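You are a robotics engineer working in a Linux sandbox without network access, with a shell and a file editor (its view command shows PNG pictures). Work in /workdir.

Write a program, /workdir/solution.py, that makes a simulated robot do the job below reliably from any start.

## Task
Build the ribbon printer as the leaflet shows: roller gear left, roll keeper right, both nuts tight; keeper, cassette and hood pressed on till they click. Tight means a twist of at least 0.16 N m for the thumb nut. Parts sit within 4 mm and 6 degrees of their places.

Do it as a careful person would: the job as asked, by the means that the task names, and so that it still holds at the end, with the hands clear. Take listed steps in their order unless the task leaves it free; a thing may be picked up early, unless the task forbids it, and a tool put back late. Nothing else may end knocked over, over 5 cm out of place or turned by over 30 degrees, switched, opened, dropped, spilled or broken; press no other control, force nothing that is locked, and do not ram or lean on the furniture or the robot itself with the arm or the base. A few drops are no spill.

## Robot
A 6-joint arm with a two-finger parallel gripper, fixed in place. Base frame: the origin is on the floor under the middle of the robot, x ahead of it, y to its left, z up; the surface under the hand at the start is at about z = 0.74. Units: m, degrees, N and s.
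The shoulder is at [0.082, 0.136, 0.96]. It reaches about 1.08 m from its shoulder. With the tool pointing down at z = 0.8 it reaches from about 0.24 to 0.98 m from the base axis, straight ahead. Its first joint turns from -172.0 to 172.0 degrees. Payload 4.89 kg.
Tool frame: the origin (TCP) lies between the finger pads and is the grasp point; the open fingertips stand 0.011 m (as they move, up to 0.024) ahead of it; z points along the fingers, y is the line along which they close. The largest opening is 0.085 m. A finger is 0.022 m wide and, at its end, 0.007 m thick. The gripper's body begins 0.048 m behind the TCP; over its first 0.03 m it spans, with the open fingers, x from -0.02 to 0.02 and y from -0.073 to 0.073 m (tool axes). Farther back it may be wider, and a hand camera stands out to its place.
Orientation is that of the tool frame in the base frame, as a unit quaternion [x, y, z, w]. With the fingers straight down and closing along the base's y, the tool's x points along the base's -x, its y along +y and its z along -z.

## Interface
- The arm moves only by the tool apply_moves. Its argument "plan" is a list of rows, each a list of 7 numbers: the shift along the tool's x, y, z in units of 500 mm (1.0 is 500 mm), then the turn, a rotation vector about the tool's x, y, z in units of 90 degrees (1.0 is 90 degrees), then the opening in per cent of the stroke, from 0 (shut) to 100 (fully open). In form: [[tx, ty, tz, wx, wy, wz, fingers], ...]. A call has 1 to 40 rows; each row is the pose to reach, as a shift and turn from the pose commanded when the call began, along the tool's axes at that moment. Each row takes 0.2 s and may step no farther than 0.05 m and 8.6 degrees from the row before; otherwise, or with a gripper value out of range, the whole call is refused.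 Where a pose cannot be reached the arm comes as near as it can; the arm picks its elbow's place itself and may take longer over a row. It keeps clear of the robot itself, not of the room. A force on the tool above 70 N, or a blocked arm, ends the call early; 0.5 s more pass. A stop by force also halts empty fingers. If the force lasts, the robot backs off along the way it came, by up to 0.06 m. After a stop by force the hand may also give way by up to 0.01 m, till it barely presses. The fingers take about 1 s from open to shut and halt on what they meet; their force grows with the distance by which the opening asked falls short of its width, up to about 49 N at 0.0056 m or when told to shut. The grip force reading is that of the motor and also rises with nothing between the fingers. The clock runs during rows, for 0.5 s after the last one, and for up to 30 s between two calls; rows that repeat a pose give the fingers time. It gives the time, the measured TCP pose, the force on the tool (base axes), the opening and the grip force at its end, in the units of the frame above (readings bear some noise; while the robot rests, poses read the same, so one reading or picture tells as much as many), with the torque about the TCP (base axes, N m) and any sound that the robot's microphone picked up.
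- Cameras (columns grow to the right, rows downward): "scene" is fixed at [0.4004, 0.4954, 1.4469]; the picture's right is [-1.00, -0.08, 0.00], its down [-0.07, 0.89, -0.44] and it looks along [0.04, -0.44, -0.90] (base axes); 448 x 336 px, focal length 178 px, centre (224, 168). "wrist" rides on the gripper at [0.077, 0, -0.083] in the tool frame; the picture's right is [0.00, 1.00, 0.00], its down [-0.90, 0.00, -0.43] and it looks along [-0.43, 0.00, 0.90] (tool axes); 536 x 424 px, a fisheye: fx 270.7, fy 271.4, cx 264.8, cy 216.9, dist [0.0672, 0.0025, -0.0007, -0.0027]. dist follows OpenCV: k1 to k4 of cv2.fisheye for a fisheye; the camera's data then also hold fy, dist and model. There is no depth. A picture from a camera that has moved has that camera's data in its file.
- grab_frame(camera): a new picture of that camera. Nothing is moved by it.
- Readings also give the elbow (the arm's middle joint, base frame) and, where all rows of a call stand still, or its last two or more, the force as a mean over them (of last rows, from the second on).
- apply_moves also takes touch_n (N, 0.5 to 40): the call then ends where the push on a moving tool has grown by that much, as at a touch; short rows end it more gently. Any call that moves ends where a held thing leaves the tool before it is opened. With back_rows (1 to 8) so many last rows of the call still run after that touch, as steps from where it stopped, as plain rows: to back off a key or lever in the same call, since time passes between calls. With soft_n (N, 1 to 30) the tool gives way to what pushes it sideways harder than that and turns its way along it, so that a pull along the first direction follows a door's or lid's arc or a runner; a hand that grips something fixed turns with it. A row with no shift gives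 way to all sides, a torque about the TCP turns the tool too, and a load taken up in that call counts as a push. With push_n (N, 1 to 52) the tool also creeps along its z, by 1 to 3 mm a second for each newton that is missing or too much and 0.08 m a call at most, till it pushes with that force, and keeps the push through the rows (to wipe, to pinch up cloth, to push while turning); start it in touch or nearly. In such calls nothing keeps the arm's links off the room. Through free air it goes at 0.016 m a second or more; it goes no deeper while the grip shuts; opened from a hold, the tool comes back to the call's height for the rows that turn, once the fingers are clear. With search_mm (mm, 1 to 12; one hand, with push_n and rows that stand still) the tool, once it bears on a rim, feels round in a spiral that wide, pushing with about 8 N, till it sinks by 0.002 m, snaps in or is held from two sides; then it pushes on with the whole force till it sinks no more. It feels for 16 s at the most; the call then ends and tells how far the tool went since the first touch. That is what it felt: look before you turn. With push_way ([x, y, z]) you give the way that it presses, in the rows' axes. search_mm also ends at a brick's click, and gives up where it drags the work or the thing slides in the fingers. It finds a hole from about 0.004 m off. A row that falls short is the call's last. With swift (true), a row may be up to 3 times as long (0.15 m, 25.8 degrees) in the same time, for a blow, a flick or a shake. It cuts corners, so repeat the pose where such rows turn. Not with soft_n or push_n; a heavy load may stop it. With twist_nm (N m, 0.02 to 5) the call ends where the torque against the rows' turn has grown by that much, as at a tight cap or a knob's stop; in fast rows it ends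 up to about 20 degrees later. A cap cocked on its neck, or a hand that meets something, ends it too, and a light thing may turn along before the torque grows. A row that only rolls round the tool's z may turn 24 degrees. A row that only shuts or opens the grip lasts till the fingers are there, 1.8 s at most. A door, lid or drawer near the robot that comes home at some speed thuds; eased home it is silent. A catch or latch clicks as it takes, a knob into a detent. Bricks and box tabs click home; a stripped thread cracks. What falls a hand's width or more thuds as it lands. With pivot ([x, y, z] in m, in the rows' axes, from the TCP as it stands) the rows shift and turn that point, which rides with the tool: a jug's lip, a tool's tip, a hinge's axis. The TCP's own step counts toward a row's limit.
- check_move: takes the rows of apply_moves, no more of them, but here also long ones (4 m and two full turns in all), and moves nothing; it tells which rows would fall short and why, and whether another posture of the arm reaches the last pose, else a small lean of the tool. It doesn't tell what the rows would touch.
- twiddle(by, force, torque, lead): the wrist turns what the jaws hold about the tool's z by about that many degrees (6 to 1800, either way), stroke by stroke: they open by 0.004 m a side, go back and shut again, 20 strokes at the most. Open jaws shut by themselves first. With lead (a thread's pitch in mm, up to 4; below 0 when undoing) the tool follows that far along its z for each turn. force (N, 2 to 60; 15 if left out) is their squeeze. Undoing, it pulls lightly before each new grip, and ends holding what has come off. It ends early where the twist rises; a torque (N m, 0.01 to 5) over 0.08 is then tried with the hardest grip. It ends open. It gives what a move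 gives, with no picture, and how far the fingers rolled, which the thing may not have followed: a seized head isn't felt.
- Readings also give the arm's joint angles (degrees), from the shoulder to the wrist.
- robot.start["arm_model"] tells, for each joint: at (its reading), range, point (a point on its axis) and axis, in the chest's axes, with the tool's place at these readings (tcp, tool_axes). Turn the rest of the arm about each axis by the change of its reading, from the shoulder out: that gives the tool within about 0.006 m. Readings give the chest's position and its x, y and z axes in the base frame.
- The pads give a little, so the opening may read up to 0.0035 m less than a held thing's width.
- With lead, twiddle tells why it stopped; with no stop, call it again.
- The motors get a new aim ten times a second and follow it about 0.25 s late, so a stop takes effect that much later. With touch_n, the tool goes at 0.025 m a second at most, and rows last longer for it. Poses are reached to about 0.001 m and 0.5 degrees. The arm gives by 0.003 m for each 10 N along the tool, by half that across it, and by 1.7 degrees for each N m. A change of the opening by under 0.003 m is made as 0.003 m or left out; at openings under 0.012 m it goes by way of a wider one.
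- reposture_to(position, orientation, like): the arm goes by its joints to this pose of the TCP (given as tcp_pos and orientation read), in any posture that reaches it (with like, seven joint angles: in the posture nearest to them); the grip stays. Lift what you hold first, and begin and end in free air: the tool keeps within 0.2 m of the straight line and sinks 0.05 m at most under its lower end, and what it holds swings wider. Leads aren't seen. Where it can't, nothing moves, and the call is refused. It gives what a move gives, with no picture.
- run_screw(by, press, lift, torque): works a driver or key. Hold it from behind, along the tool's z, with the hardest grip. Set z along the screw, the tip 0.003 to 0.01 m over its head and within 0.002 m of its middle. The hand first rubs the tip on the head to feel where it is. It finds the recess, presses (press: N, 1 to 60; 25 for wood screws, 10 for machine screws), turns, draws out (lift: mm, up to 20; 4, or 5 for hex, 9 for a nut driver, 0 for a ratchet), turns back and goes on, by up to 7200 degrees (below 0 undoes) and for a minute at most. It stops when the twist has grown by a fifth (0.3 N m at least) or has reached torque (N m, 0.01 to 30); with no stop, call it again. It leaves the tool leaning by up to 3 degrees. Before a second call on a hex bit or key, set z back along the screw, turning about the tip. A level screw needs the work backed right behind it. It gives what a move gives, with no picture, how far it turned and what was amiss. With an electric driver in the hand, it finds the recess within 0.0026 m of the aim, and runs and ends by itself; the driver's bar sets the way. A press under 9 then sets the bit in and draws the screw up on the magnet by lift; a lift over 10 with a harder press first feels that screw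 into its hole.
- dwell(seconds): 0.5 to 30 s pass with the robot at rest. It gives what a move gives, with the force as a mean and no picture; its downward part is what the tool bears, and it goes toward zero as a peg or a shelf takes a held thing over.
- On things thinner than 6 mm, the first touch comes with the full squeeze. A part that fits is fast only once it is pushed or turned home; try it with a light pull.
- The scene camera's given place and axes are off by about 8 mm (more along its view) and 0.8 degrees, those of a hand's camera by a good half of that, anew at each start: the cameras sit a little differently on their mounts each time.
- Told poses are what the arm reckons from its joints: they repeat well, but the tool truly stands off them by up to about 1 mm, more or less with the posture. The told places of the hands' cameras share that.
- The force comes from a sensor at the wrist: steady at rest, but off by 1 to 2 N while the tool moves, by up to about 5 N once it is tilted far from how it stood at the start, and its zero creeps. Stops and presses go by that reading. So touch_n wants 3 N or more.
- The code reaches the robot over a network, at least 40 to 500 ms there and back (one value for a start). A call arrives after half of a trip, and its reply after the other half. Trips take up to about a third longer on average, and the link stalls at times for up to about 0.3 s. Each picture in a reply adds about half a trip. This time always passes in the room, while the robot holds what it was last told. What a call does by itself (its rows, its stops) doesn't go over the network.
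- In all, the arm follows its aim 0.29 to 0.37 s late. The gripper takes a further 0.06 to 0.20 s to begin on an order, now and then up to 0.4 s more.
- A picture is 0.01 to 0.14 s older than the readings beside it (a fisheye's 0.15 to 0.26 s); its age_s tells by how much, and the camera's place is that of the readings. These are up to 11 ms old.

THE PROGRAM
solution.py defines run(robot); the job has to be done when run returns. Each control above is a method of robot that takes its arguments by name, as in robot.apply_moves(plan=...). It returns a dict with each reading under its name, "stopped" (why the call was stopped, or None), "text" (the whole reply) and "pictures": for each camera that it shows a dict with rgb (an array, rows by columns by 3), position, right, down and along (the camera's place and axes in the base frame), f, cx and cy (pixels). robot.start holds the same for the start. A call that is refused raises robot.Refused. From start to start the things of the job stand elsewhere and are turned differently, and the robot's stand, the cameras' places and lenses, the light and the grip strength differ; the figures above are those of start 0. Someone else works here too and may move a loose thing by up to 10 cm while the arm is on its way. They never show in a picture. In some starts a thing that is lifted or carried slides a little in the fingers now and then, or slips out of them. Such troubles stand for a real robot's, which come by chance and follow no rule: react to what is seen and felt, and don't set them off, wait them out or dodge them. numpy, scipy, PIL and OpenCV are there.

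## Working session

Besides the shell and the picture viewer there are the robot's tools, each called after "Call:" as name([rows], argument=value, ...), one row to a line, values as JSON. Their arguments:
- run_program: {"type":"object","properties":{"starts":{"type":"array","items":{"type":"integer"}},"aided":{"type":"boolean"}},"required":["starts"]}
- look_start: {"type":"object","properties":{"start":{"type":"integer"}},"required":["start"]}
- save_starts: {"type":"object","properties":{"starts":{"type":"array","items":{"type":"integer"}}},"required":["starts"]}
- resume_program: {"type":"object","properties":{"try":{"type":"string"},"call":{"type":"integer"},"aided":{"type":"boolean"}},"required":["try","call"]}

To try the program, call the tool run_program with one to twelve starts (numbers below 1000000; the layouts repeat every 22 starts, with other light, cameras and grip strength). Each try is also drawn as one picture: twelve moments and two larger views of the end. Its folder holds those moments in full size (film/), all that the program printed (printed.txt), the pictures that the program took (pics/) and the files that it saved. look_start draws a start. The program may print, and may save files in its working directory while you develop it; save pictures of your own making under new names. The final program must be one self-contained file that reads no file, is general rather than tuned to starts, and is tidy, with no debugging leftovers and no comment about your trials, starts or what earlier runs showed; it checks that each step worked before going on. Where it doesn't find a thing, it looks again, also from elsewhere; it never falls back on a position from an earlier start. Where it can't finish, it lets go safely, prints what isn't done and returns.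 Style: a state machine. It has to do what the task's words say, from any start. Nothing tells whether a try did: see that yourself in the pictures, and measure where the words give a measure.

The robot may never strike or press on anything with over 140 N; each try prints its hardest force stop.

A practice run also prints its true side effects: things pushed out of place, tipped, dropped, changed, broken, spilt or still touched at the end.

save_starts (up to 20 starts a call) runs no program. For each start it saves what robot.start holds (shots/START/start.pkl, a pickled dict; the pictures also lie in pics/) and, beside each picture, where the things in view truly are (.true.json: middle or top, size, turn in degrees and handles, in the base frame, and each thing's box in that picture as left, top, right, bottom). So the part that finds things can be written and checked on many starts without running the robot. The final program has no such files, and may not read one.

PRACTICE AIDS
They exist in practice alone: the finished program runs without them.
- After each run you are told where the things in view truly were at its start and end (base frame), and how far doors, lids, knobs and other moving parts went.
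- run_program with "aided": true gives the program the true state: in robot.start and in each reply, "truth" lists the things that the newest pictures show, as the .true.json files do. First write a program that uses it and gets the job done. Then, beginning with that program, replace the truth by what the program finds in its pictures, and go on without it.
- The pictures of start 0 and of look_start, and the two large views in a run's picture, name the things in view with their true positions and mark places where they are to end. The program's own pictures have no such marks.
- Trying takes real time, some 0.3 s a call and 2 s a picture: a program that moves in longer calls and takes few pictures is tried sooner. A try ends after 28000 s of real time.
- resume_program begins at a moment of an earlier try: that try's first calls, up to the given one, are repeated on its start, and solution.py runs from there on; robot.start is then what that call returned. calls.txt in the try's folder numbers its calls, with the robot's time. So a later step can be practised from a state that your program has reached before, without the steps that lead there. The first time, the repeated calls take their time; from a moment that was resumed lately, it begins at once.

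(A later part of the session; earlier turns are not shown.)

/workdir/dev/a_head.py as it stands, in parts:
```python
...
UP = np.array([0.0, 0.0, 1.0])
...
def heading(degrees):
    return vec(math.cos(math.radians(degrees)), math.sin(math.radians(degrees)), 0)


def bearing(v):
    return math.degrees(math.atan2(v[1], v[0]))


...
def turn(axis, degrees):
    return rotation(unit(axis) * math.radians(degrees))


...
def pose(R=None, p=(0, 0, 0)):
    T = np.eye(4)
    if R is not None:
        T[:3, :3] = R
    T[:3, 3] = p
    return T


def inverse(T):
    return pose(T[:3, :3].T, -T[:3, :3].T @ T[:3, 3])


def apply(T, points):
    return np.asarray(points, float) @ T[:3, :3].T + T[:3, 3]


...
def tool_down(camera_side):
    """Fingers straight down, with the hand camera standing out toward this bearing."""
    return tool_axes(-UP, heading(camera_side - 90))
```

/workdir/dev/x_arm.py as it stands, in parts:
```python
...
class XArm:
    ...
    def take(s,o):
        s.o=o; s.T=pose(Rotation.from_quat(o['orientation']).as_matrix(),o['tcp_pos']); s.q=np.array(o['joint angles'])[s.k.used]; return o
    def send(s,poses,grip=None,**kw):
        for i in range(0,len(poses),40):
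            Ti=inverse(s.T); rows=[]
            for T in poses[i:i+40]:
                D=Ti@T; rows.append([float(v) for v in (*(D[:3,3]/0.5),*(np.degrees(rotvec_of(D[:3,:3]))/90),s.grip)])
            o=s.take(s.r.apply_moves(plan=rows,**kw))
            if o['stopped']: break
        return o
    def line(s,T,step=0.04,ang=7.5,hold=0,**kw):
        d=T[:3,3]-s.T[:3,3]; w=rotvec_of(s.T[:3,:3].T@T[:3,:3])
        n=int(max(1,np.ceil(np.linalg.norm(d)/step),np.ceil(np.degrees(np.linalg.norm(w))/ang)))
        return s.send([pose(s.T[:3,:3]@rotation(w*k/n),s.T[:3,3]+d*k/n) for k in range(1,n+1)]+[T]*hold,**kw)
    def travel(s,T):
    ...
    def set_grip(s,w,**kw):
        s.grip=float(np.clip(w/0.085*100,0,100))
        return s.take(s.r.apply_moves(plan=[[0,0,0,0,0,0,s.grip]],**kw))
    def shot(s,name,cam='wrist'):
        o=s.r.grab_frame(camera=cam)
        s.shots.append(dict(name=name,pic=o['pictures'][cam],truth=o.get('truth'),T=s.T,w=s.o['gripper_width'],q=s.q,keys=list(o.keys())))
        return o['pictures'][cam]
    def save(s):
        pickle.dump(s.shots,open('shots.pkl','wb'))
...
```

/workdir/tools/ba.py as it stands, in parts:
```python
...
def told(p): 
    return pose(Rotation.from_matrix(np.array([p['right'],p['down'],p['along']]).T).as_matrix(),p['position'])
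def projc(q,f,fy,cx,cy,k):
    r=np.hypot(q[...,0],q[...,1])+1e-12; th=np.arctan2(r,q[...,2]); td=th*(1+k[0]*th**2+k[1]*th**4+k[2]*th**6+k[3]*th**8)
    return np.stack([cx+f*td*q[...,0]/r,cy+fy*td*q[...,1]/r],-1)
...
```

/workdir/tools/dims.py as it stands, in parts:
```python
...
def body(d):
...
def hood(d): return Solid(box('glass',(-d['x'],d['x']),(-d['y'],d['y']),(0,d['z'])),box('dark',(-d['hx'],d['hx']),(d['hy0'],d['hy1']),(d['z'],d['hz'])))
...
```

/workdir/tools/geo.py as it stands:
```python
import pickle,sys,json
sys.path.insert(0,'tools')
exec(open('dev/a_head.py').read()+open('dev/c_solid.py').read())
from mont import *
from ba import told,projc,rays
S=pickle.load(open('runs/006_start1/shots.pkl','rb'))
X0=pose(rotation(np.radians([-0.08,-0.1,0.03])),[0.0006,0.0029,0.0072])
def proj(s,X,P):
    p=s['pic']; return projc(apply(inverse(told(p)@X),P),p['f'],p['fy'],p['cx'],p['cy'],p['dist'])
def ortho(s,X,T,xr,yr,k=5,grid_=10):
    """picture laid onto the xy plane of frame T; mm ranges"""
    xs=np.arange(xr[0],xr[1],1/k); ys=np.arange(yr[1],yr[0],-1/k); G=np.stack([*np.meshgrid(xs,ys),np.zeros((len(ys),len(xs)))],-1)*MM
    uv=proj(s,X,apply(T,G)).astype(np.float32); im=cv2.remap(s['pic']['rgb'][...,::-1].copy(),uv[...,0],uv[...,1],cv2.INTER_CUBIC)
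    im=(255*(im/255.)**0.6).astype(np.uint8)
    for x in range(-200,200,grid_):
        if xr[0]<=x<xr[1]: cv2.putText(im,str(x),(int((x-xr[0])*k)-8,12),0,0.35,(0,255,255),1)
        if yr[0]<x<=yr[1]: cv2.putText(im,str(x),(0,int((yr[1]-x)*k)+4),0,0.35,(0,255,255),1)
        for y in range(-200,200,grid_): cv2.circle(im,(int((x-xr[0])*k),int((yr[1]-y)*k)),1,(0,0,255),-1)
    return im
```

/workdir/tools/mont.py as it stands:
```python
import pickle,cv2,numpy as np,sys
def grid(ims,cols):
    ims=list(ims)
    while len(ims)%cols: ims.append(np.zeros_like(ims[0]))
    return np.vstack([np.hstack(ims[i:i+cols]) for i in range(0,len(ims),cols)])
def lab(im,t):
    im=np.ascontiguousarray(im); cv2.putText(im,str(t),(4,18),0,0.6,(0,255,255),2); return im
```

View /workdir/out/a.png

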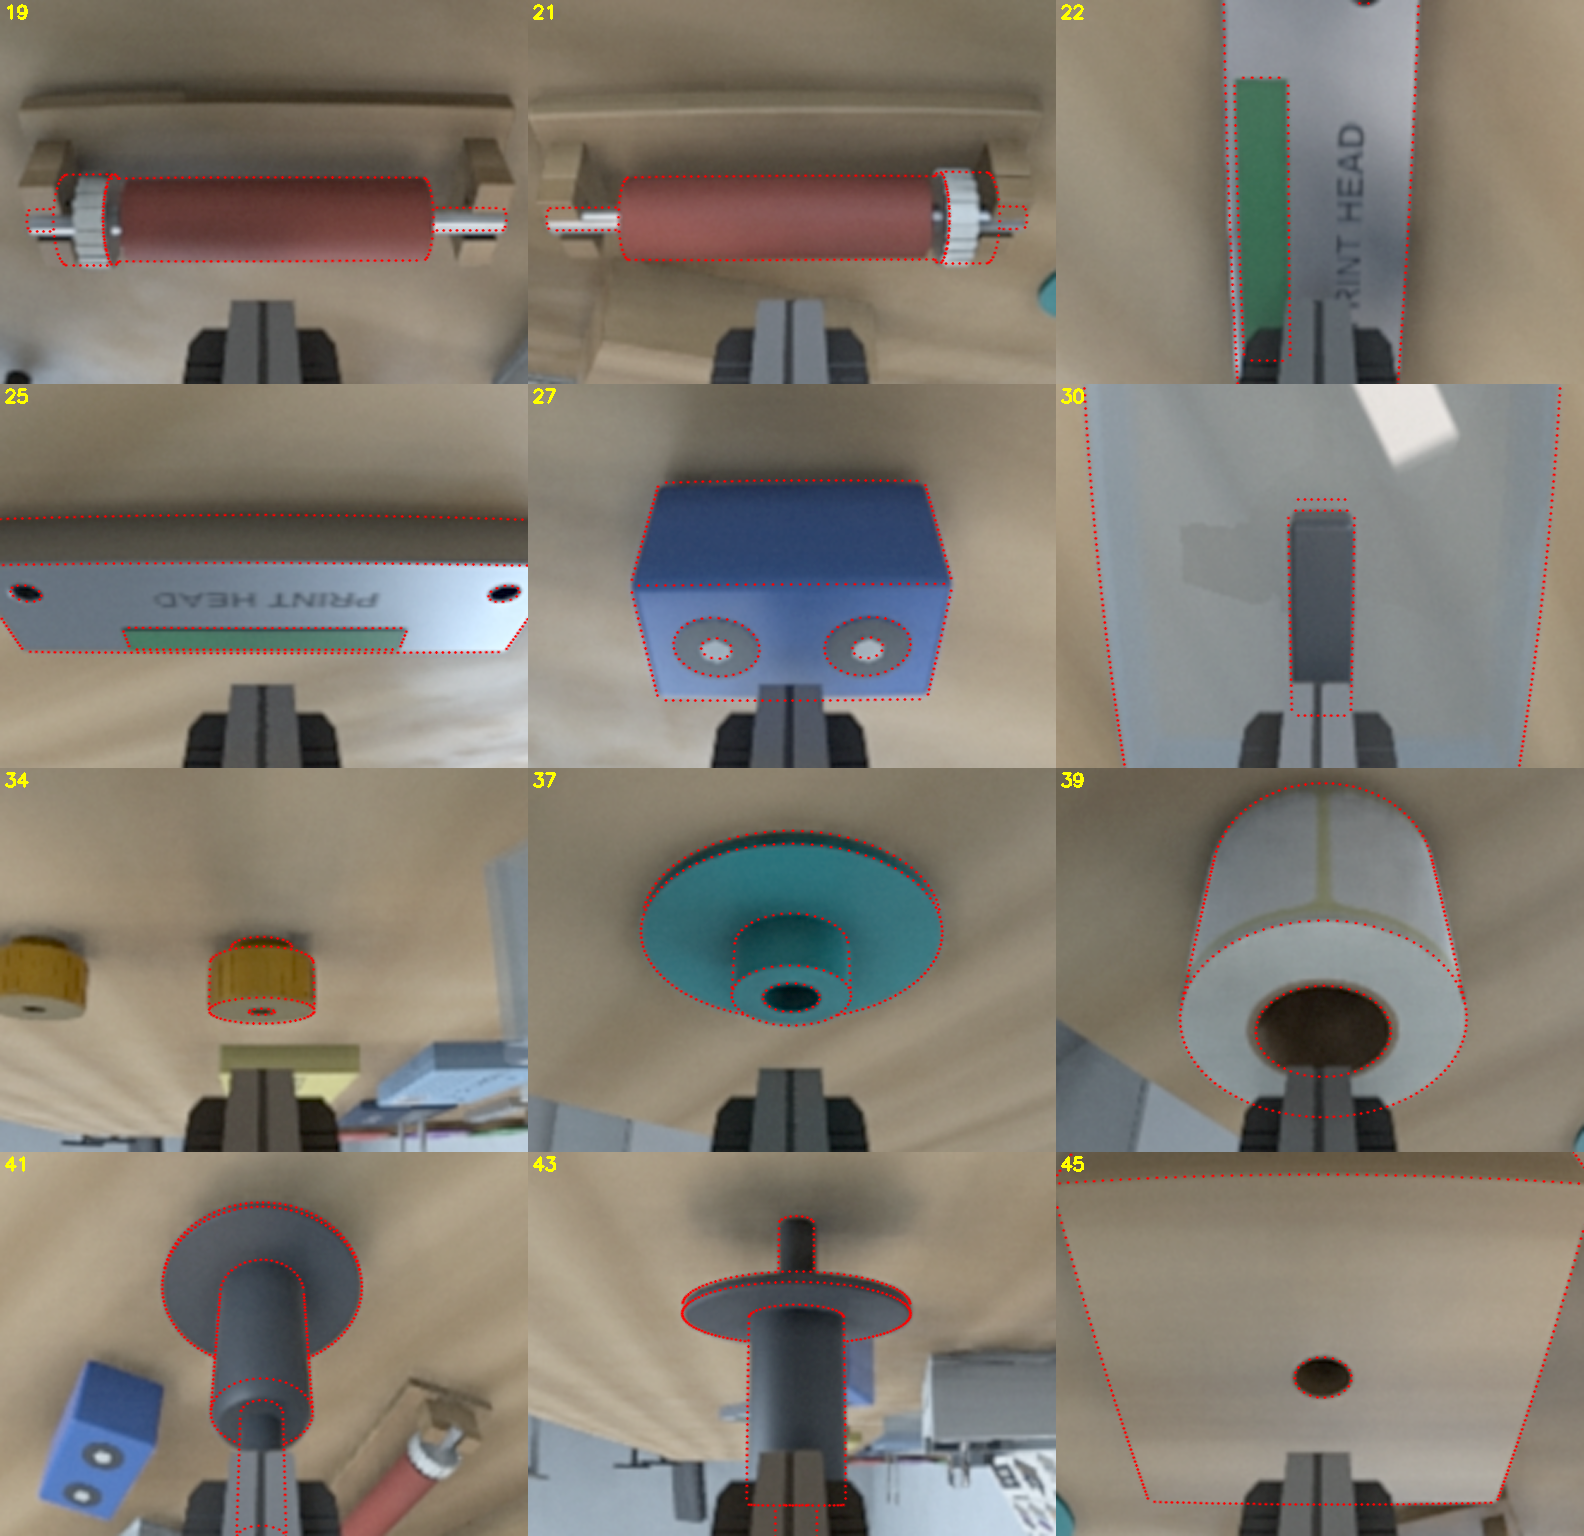

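View /workdir/runs/006_start1/film.png

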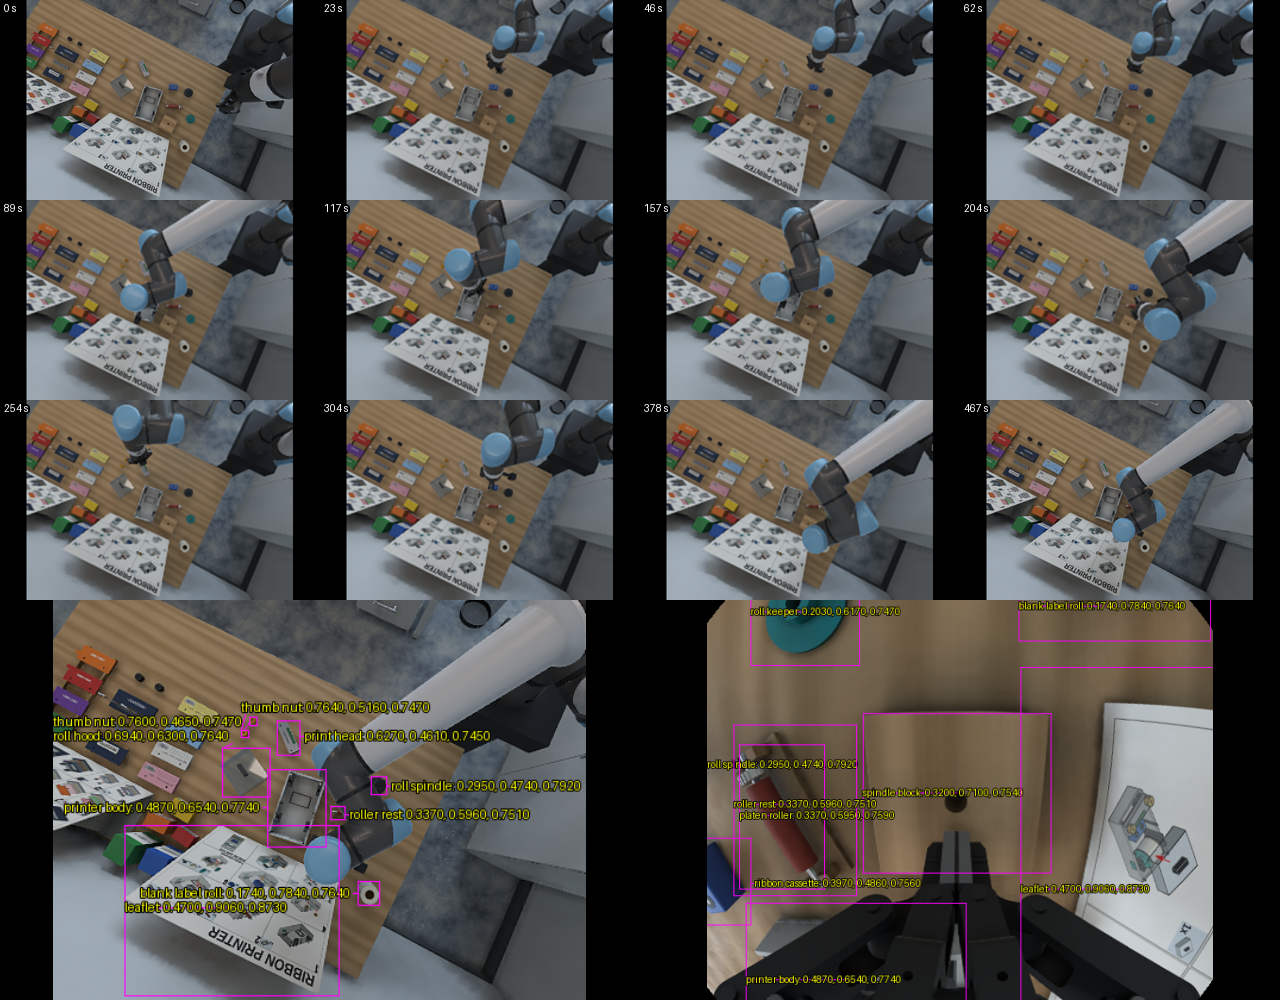

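```bash
cd /workdir; python3 - <<'E'
import pickle,numpy as np
for s in list(range(24))+[44]:
    d=pickle.load(open(f'shots/{s}/start.pkl','rb')); p=d['pictures']['scene']; w=d['pictures']['wrist']
    print(s,p['position'].round(2),p['along'].round(2),p['f'],p.get('dist'),p['rgb'].shape,'| w',w['f'],w['cx'],w['cy'],w['rgb'].shape, d['arm_model']['point'][0], d['chest position'][2])
E
python3 -c "
import cv2,glob
print([cv2.imread(f).shape for f in sorted(glob.glob('/workdir/runs/006_start1/film/*'))][:2])"
```

```text
0 [0.4  0.5  1.45] [ 0.04 -0.44 -0.9 ] 178.3 None (336, 448, 3) | w 270.7 264.8 216.9 (424, 536, 3) [0.06, 0.0, 0.0] 0.9599
1 [0.4  0.65 1.45] [ 0.04 -0.07 -1.  ] 179.1 None (336, 448, 3) | w 270.7 264.8 216.9 (424, 536, 3) [0.06, 0.0, 0.0] 0.96
2 [0.22 0.65 1.29] [ 0.45 -0.13 -0.88] 150.1 None (336, 448, 3) | w 270.7 264.8 216.9 (424, 536, 3) [0.06, 0.0, 0.0] 0.9599
3 [0.4  0.49 1.45] [-0.02 -0.65 -0.76] 177.9 None (336, 448, 3) | w 270.7 264.8 216.9 (424, 536, 3) [0.06, 0.0, 0.0] 0.9603
4 [0.22 0.65 1.29] [ 0.32 -0.31 -0.9 ] 195.8 None (336, 448, 3) | w 270.7 264.8 216.9 (424, 536, 3) [0.06, 0.0, 0.0] 0.9601
5 [ 0.06 -0.65  1.29] [ 0.85  0.29 -0.43] 206.1 None (336, 448, 3) | w 270.7 264.8 216.9 (424, 536, 3) [0.06, 0.0, 0.0] 0.9599
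6 [0.4  0.5  1.45] [ 0.06  0.18 -0.98] 189.2 None (336, 448, 3) | w 270.7 264.8 216.9 (424, 536, 3) [0.06, 0.0, 0.0] 0.96
7 [0.23 0.64 1.29] [ 0.41 -0.41 -0.81] 171.7 None (336, 448, 3) | w 270.7 264.8 216.9 (424, 536, 3) [0.06, 0.0, 0.0] 0.9599
8 [ 0.22 -0.49  1.45] [-0.01  0.72 -0.69] 206.1 None (336, 448, 3) | w 270.7 264.8 216.9 (424, 536, 3) [0.06, 0.0, 0.0] 0.9599
9 [ 0.4  -0.49  1.45] [-0.1   0.53 -0.84] 150.1 None (336, 448, 3) | w 270.7 264.8 216.9 (424, 536, 3) [0.06, 0.0, 0.0] 0.9599
10 [0.22 0.49 1.45] [ 0.27 -0.51 -0.82] 180.8 None (336, 448, 3) | w 270.7 264.8 216.9 (424, 536, 3) [0.06, 0.0, 0.0] 0.96
11 [0.06 0.5  1.45] [ 0.52  0.04 -0.85] 191.8 None (336, 448, 3) | w 270.7 264.8 216.9 (424, 536, 3) [0.06, 0.0, 0.0] 0.96
12 [0.22 0.5  1.45] [-0.02  0.14 -0.99] 190.2 None (336, 448, 3) | w 270.7 264.8 216.9 (424, 536, 3) [0.06, 0.0, 0.0] 0.96
13 [0.4  0.65 1.29] [ 0.35 -0.33 -0.87] 162.0 None (336, 448, 3) | w 270.7 264.8 216.9 (424, 536, 3) [0.06, 0.0, 0.0] 0.96
14 [ 0.4  -0.65  1.45] [ 0.08 -0.2  -0.98] 150.1 None (336, 448, 3) | w 270.7 264.8 216.9 (424, 536, 3) [0.06, 0.0, 0.0] 0.9601
15 [0.23 0.5  1.29] [ 0.5  -0.03 -0.86] 171.6 None (336, 448, 3) | w 270.7 264.8 216.9 (424, 536, 3) [0.06, 0.0, 0.0] 0.9599
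16 [0.06 0.65 1.29] [ 0.67 -0.13 -0.73] 198.1 None (336, 448, 3) | w 270.7 264.8 216.9 (424, 536, 3) [0.06, 0.0, 0.0] 0.96
17 [0.4  0.65 1.45] [ 0.12 -0.28 -0.95] 181.1 None (336, 448, 3) | w 270.7 264.8 216.9 (424, 536, 3) [0.06, 0.0, 0.0] 0.9598
18 [ 0.4  -0.49  1.29] [ 0.13  0.94 -0.33] 180.8 None (336, 448, 3) | w 270.7 264.8 216.9 (424, 536, 3) [0.06, 0.0, 0.0] 0.9601
19 [0.4  0.64 1.45] [ 0.04 -0.76 -0.65] 228.2 None (336, 448, 3) | w 270.7 264.8 216.9 (424, 536, 3) [0.06, 0.0, 0.0] 0.9602
20 [0.22 0.5  1.45] [ 0.17 -0.17 -0.97] 192.5 None (336, 448, 3) | w 270.7 264.8 216.9 (424, 536, 3) [0.06, 0.0, 0.0] 0.9598
21 [ 0.23 -0.64  1.29] [ 0.61  0.78 -0.17] 207.5 None (336, 448, 3) | w 270.7 264.8 216.9 (424, 536, 3) [0.06, 0.0, 0.0] 0.9602
22 [0.06 0.65 1.29] [ 0.9  -0.27 -0.33] 199.1 None (336, 448, 3) | w 270.7 264.8 216.9 (424, 536, 3) [0.06, 0.0, 0.0] 0.9601
23 [0.05 0.65 1.45] [ 0.39 -0.29 -0.88] 200.5 None (336, 448, 3) | w 270.7 264.8 216.9 (424, 536, 3) [0.06, 0.0, 0.0] 0.9599
44 [0.4  0.5  1.29] [ 0.46 -0.45 -0.77] 192.5 None (336, 448, 3) | w 270.7 264.8 216.9 (424, 536, 3) [0.06, 0.0, 0.0] 0.9601
[(400, 640, 3), (400, 640, 3)]
```

```bash
cd /workdir; cat > dev/ex4.py <<'E'
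def run(robot):
    a=XArm(robot); sc=robot.start['pictures']['scene']; c=sc['position']; b=bearing(sc['along'])
    p=c+heading(b)*0.30; p[2]=1.11
    a.travel(pose(tool_down(180),p))
    for side in (b+180,b-90,b+90):
        a.travel(pose(tool_down(side),p)); a.take(robot.dwell(seconds=0.5)); a.shot('hand','scene')
    a.set_grip(0.025)
    a.travel(pose(tool_down(b+180),p)); a.take(robot.dwell(seconds=0.5)); a.shot('hand','scene')
    a.set_grip(0.085)
    a.travel(pose(turn(heading(b+90),50)@tool_down(b),p+heading(b)*0.02)); a.shot('up')
    a.save()
E
cat dev/a_head.py dev/b_kin.py dev/x_arm.py dev/ex4.py > solution.py
```

```text
(no output)
```

Call:
run_program(starts=[22])

```text
start 22: the program ran to its end; ended at 33 s after 19 calls; force stops 0; side effects: none; picture: runs/007_start22/film.png
truly, at the start (base frame, m): printer body middle [0.805, 0.257, 0.774], turned -47.0 degrees; roll spindle middle [0.592, 0.354, 0.76], turned 136.0 degrees; blank label roll middle [0.684, 0.552, 0.764], turned -153.0 degrees; platen roller middle [0.594, 0.274, 0.759], turned -69.0 degrees; print head middle [0.66, 0.14, 0.745], turned -100.0 degrees; roll keeper middle [0.56, 0.495, 0.747], turned -99.0 degrees; ribbon cassette middle [0.687, 0.316, 0.756], turned 73.0 degrees; roll hood middle [0.981, 0.115, 0.764], turned -87.0 degrees; thumb nut middle [0.822, 0.053, 0.747], turned -63.0 degrees; thumb nut middle [0.719, -0.046, 0.747], turned -93.0 degrees; roller rest middle [0.595, 0.274, 0.751], turned -69.0 degrees
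truly, at the end (base frame, m): printer body middle [0.805, 0.257, 0.774], turned -47.0 degrees; roll spindle middle [0.592, 0.354, 0.76], turned 136.0 degrees; blank label roll middle [0.684, 0.552, 0.764], turned -153.0 degrees; platen roller middle [0.594, 0.274, 0.759], turned -69.0 degrees; print head middle [0.66, 0.14, 0.745], turned -100.0 degrees; roll keeper middle [0.56, 0.495, 0.747], turned -99.0 degrees; ribbon cassette middle [0.687, 0.316, 0.756], turned 73.0 degrees; roll hood middle [0.981, 0.115, 0.764], turned -87.0 degrees
```

```bash
cd /workdir; python3 - <<'E'
exec(open('tools/geo.py').read())
S=pickle.load(open('runs/007_start22/shots.pkl','rb'))
def proj(s,X,P):
    p=s['pic']; q=apply(inverse(told(p)),P); return np.stack([p['cx']+p['f']*q[...,0]/q[...,2],p['cy']+p['f']*q[...,1]/q[...,2]],-1)
YZ=np.array([[0,0,1],[1,0,0],[0,1,0.]]); XZ=np.array([[1,0,0],[0,0,-1],[0,1,0.]])
ims=[ortho(S[i],None,S[i]['T']@pose(R),(-100,140),(-220,40),2.2,20) for i,R in ((0,YZ),(1,XZ),(2,XZ),(3,YZ))]
up=S[4]['pic']; print(up['along'], projc(apply(inverse(told(up)),S[0]['pic']['position']),up['f'],up['fy'],up['cx'],up['cy'],up['dist']))
ims.append(cv2.resize(up['rgb'][...,::-1],ims[0].shape[1::-1]))
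cv2.imwrite('out/a.png',grid(ims,3))
E
```

```text
[-0.9298  0.2671 -0.2535] [262.81851997 402.72270913]
```

View /workdir/out/a.png

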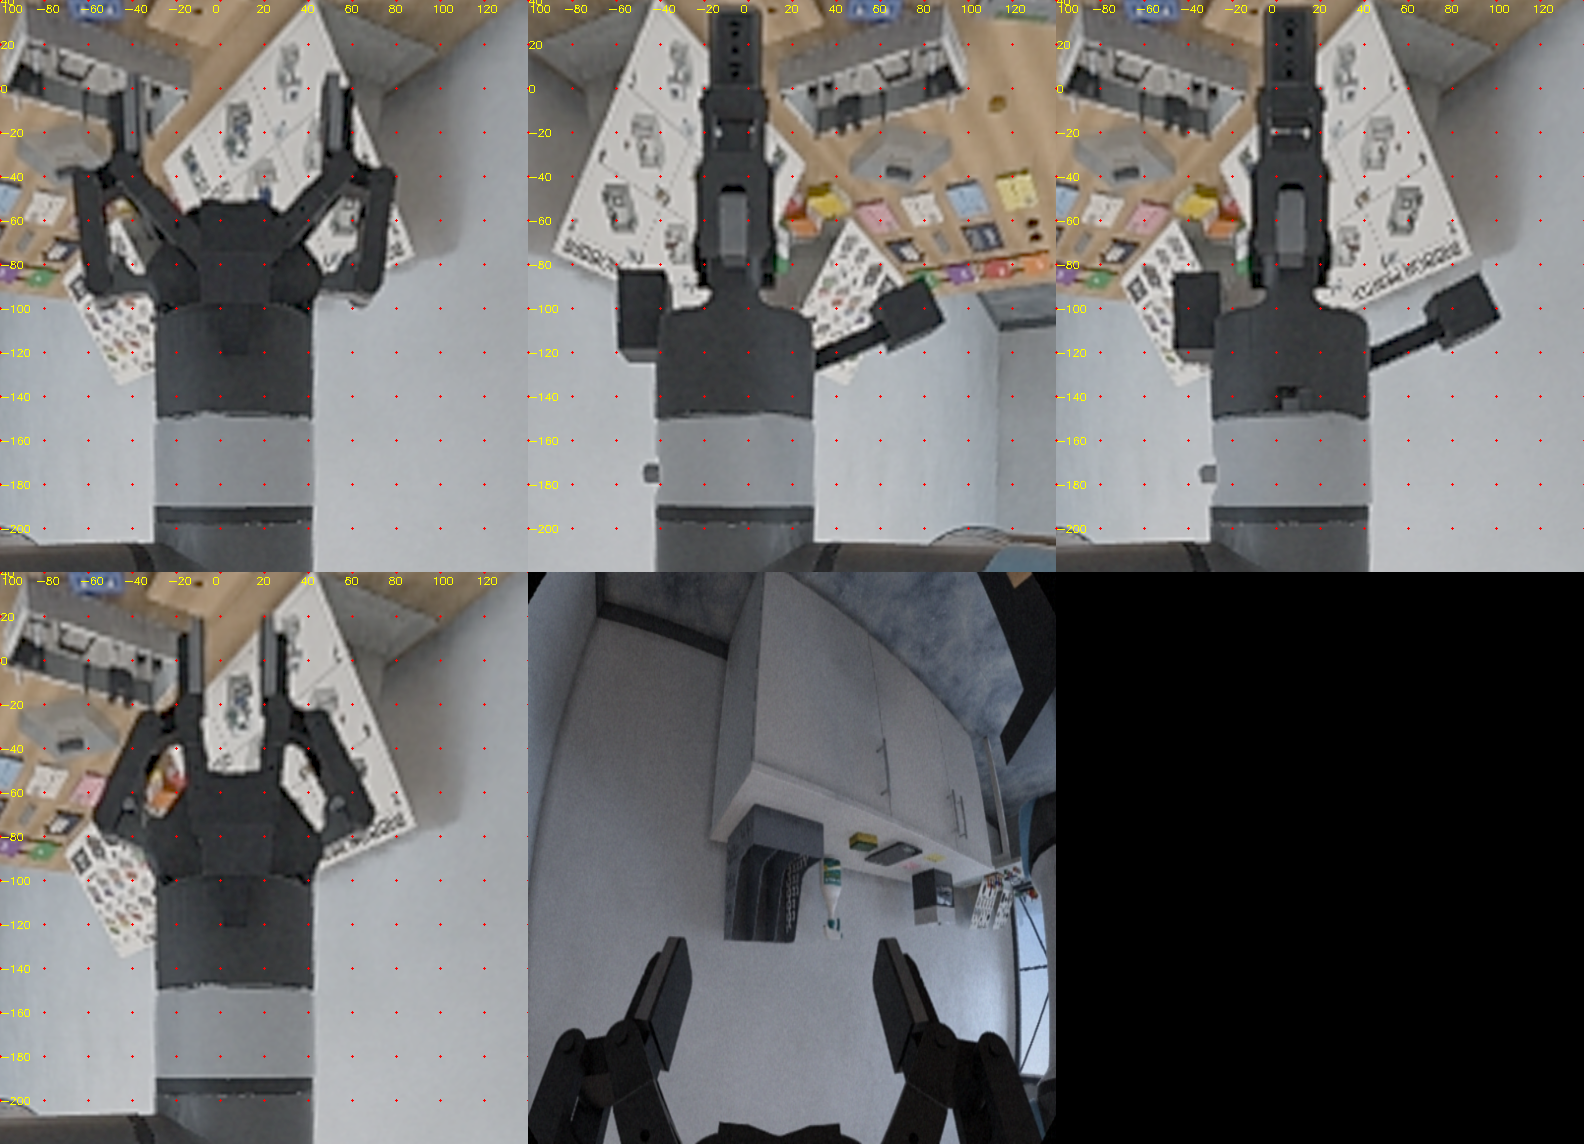

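```bash
cd /workdir
cat > dev/ex5.py <<'E'
def run(robot):
    a=XArm(robot); tr={}
    def see(ts):
        for t in ts: tr[(t['name'],tuple(t['centre'][:2])) if t['name']=='thumb nut' else (t['name'],)]=t
    see(robot.start['truth']); base=a.k.base*[1,1,0]
    bs=[bearing(np.array(t['centre'])-base) for t in tr.values()]; b0=bearing(a.T[:3,3]-base)
    ks=[k for k in range(-6,7) if min(bs)-14<b0+22*k<max(bs)+14]
    ks.sort(key=lambda k:k*(1 if abs(ks[0])<abs(ks[-1]) else -1))
    for k in ks:
        b=b0+22*k; a.travel(pose(tool_down(b+180),base+heading(b)*0.60+UP*1.07)); a.line(a.T,hold=2); a.shot('survey'); see(a.shots[-1]['truth'])
    want=('printer body','platen roller','print head','ribbon cassette','roll hood','thumb nut','roll keeper','blank label roll','roll spindle','spindle block')
    ts=sorted([t for t in tr.values() if t['name'] in want],key=lambda t:bearing(np.array(t['centre'])-base)*(1 if abs(ks[0])>abs(ks[-1]) and ks[0]>ks[-1] else -1))
    for t in ts:
        c=np.array(t['centre']); b=bearing(c-base); r=min(np.linalg.norm((c-base)[:2])-0.01,0.86)
        for side in ((b+180,b+90,b-90) if t['name']=='printer body' else (b+180,b+100) if t['name']=='roll spindle' else (b+180,)):
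            a.travel(pose(tool_down(side),base+heading(b)*r+UP*0.875)); a.send([a.T]*2); a.shot(t['name'])
    a.shots.append(dict(name='truth',things=list(tr.values())))
    a.save()
E
cat dev/a_head.py dev/b_kin.py dev/x_arm.py dev/ex5.py > solution.py
```

```text
(no output)
```

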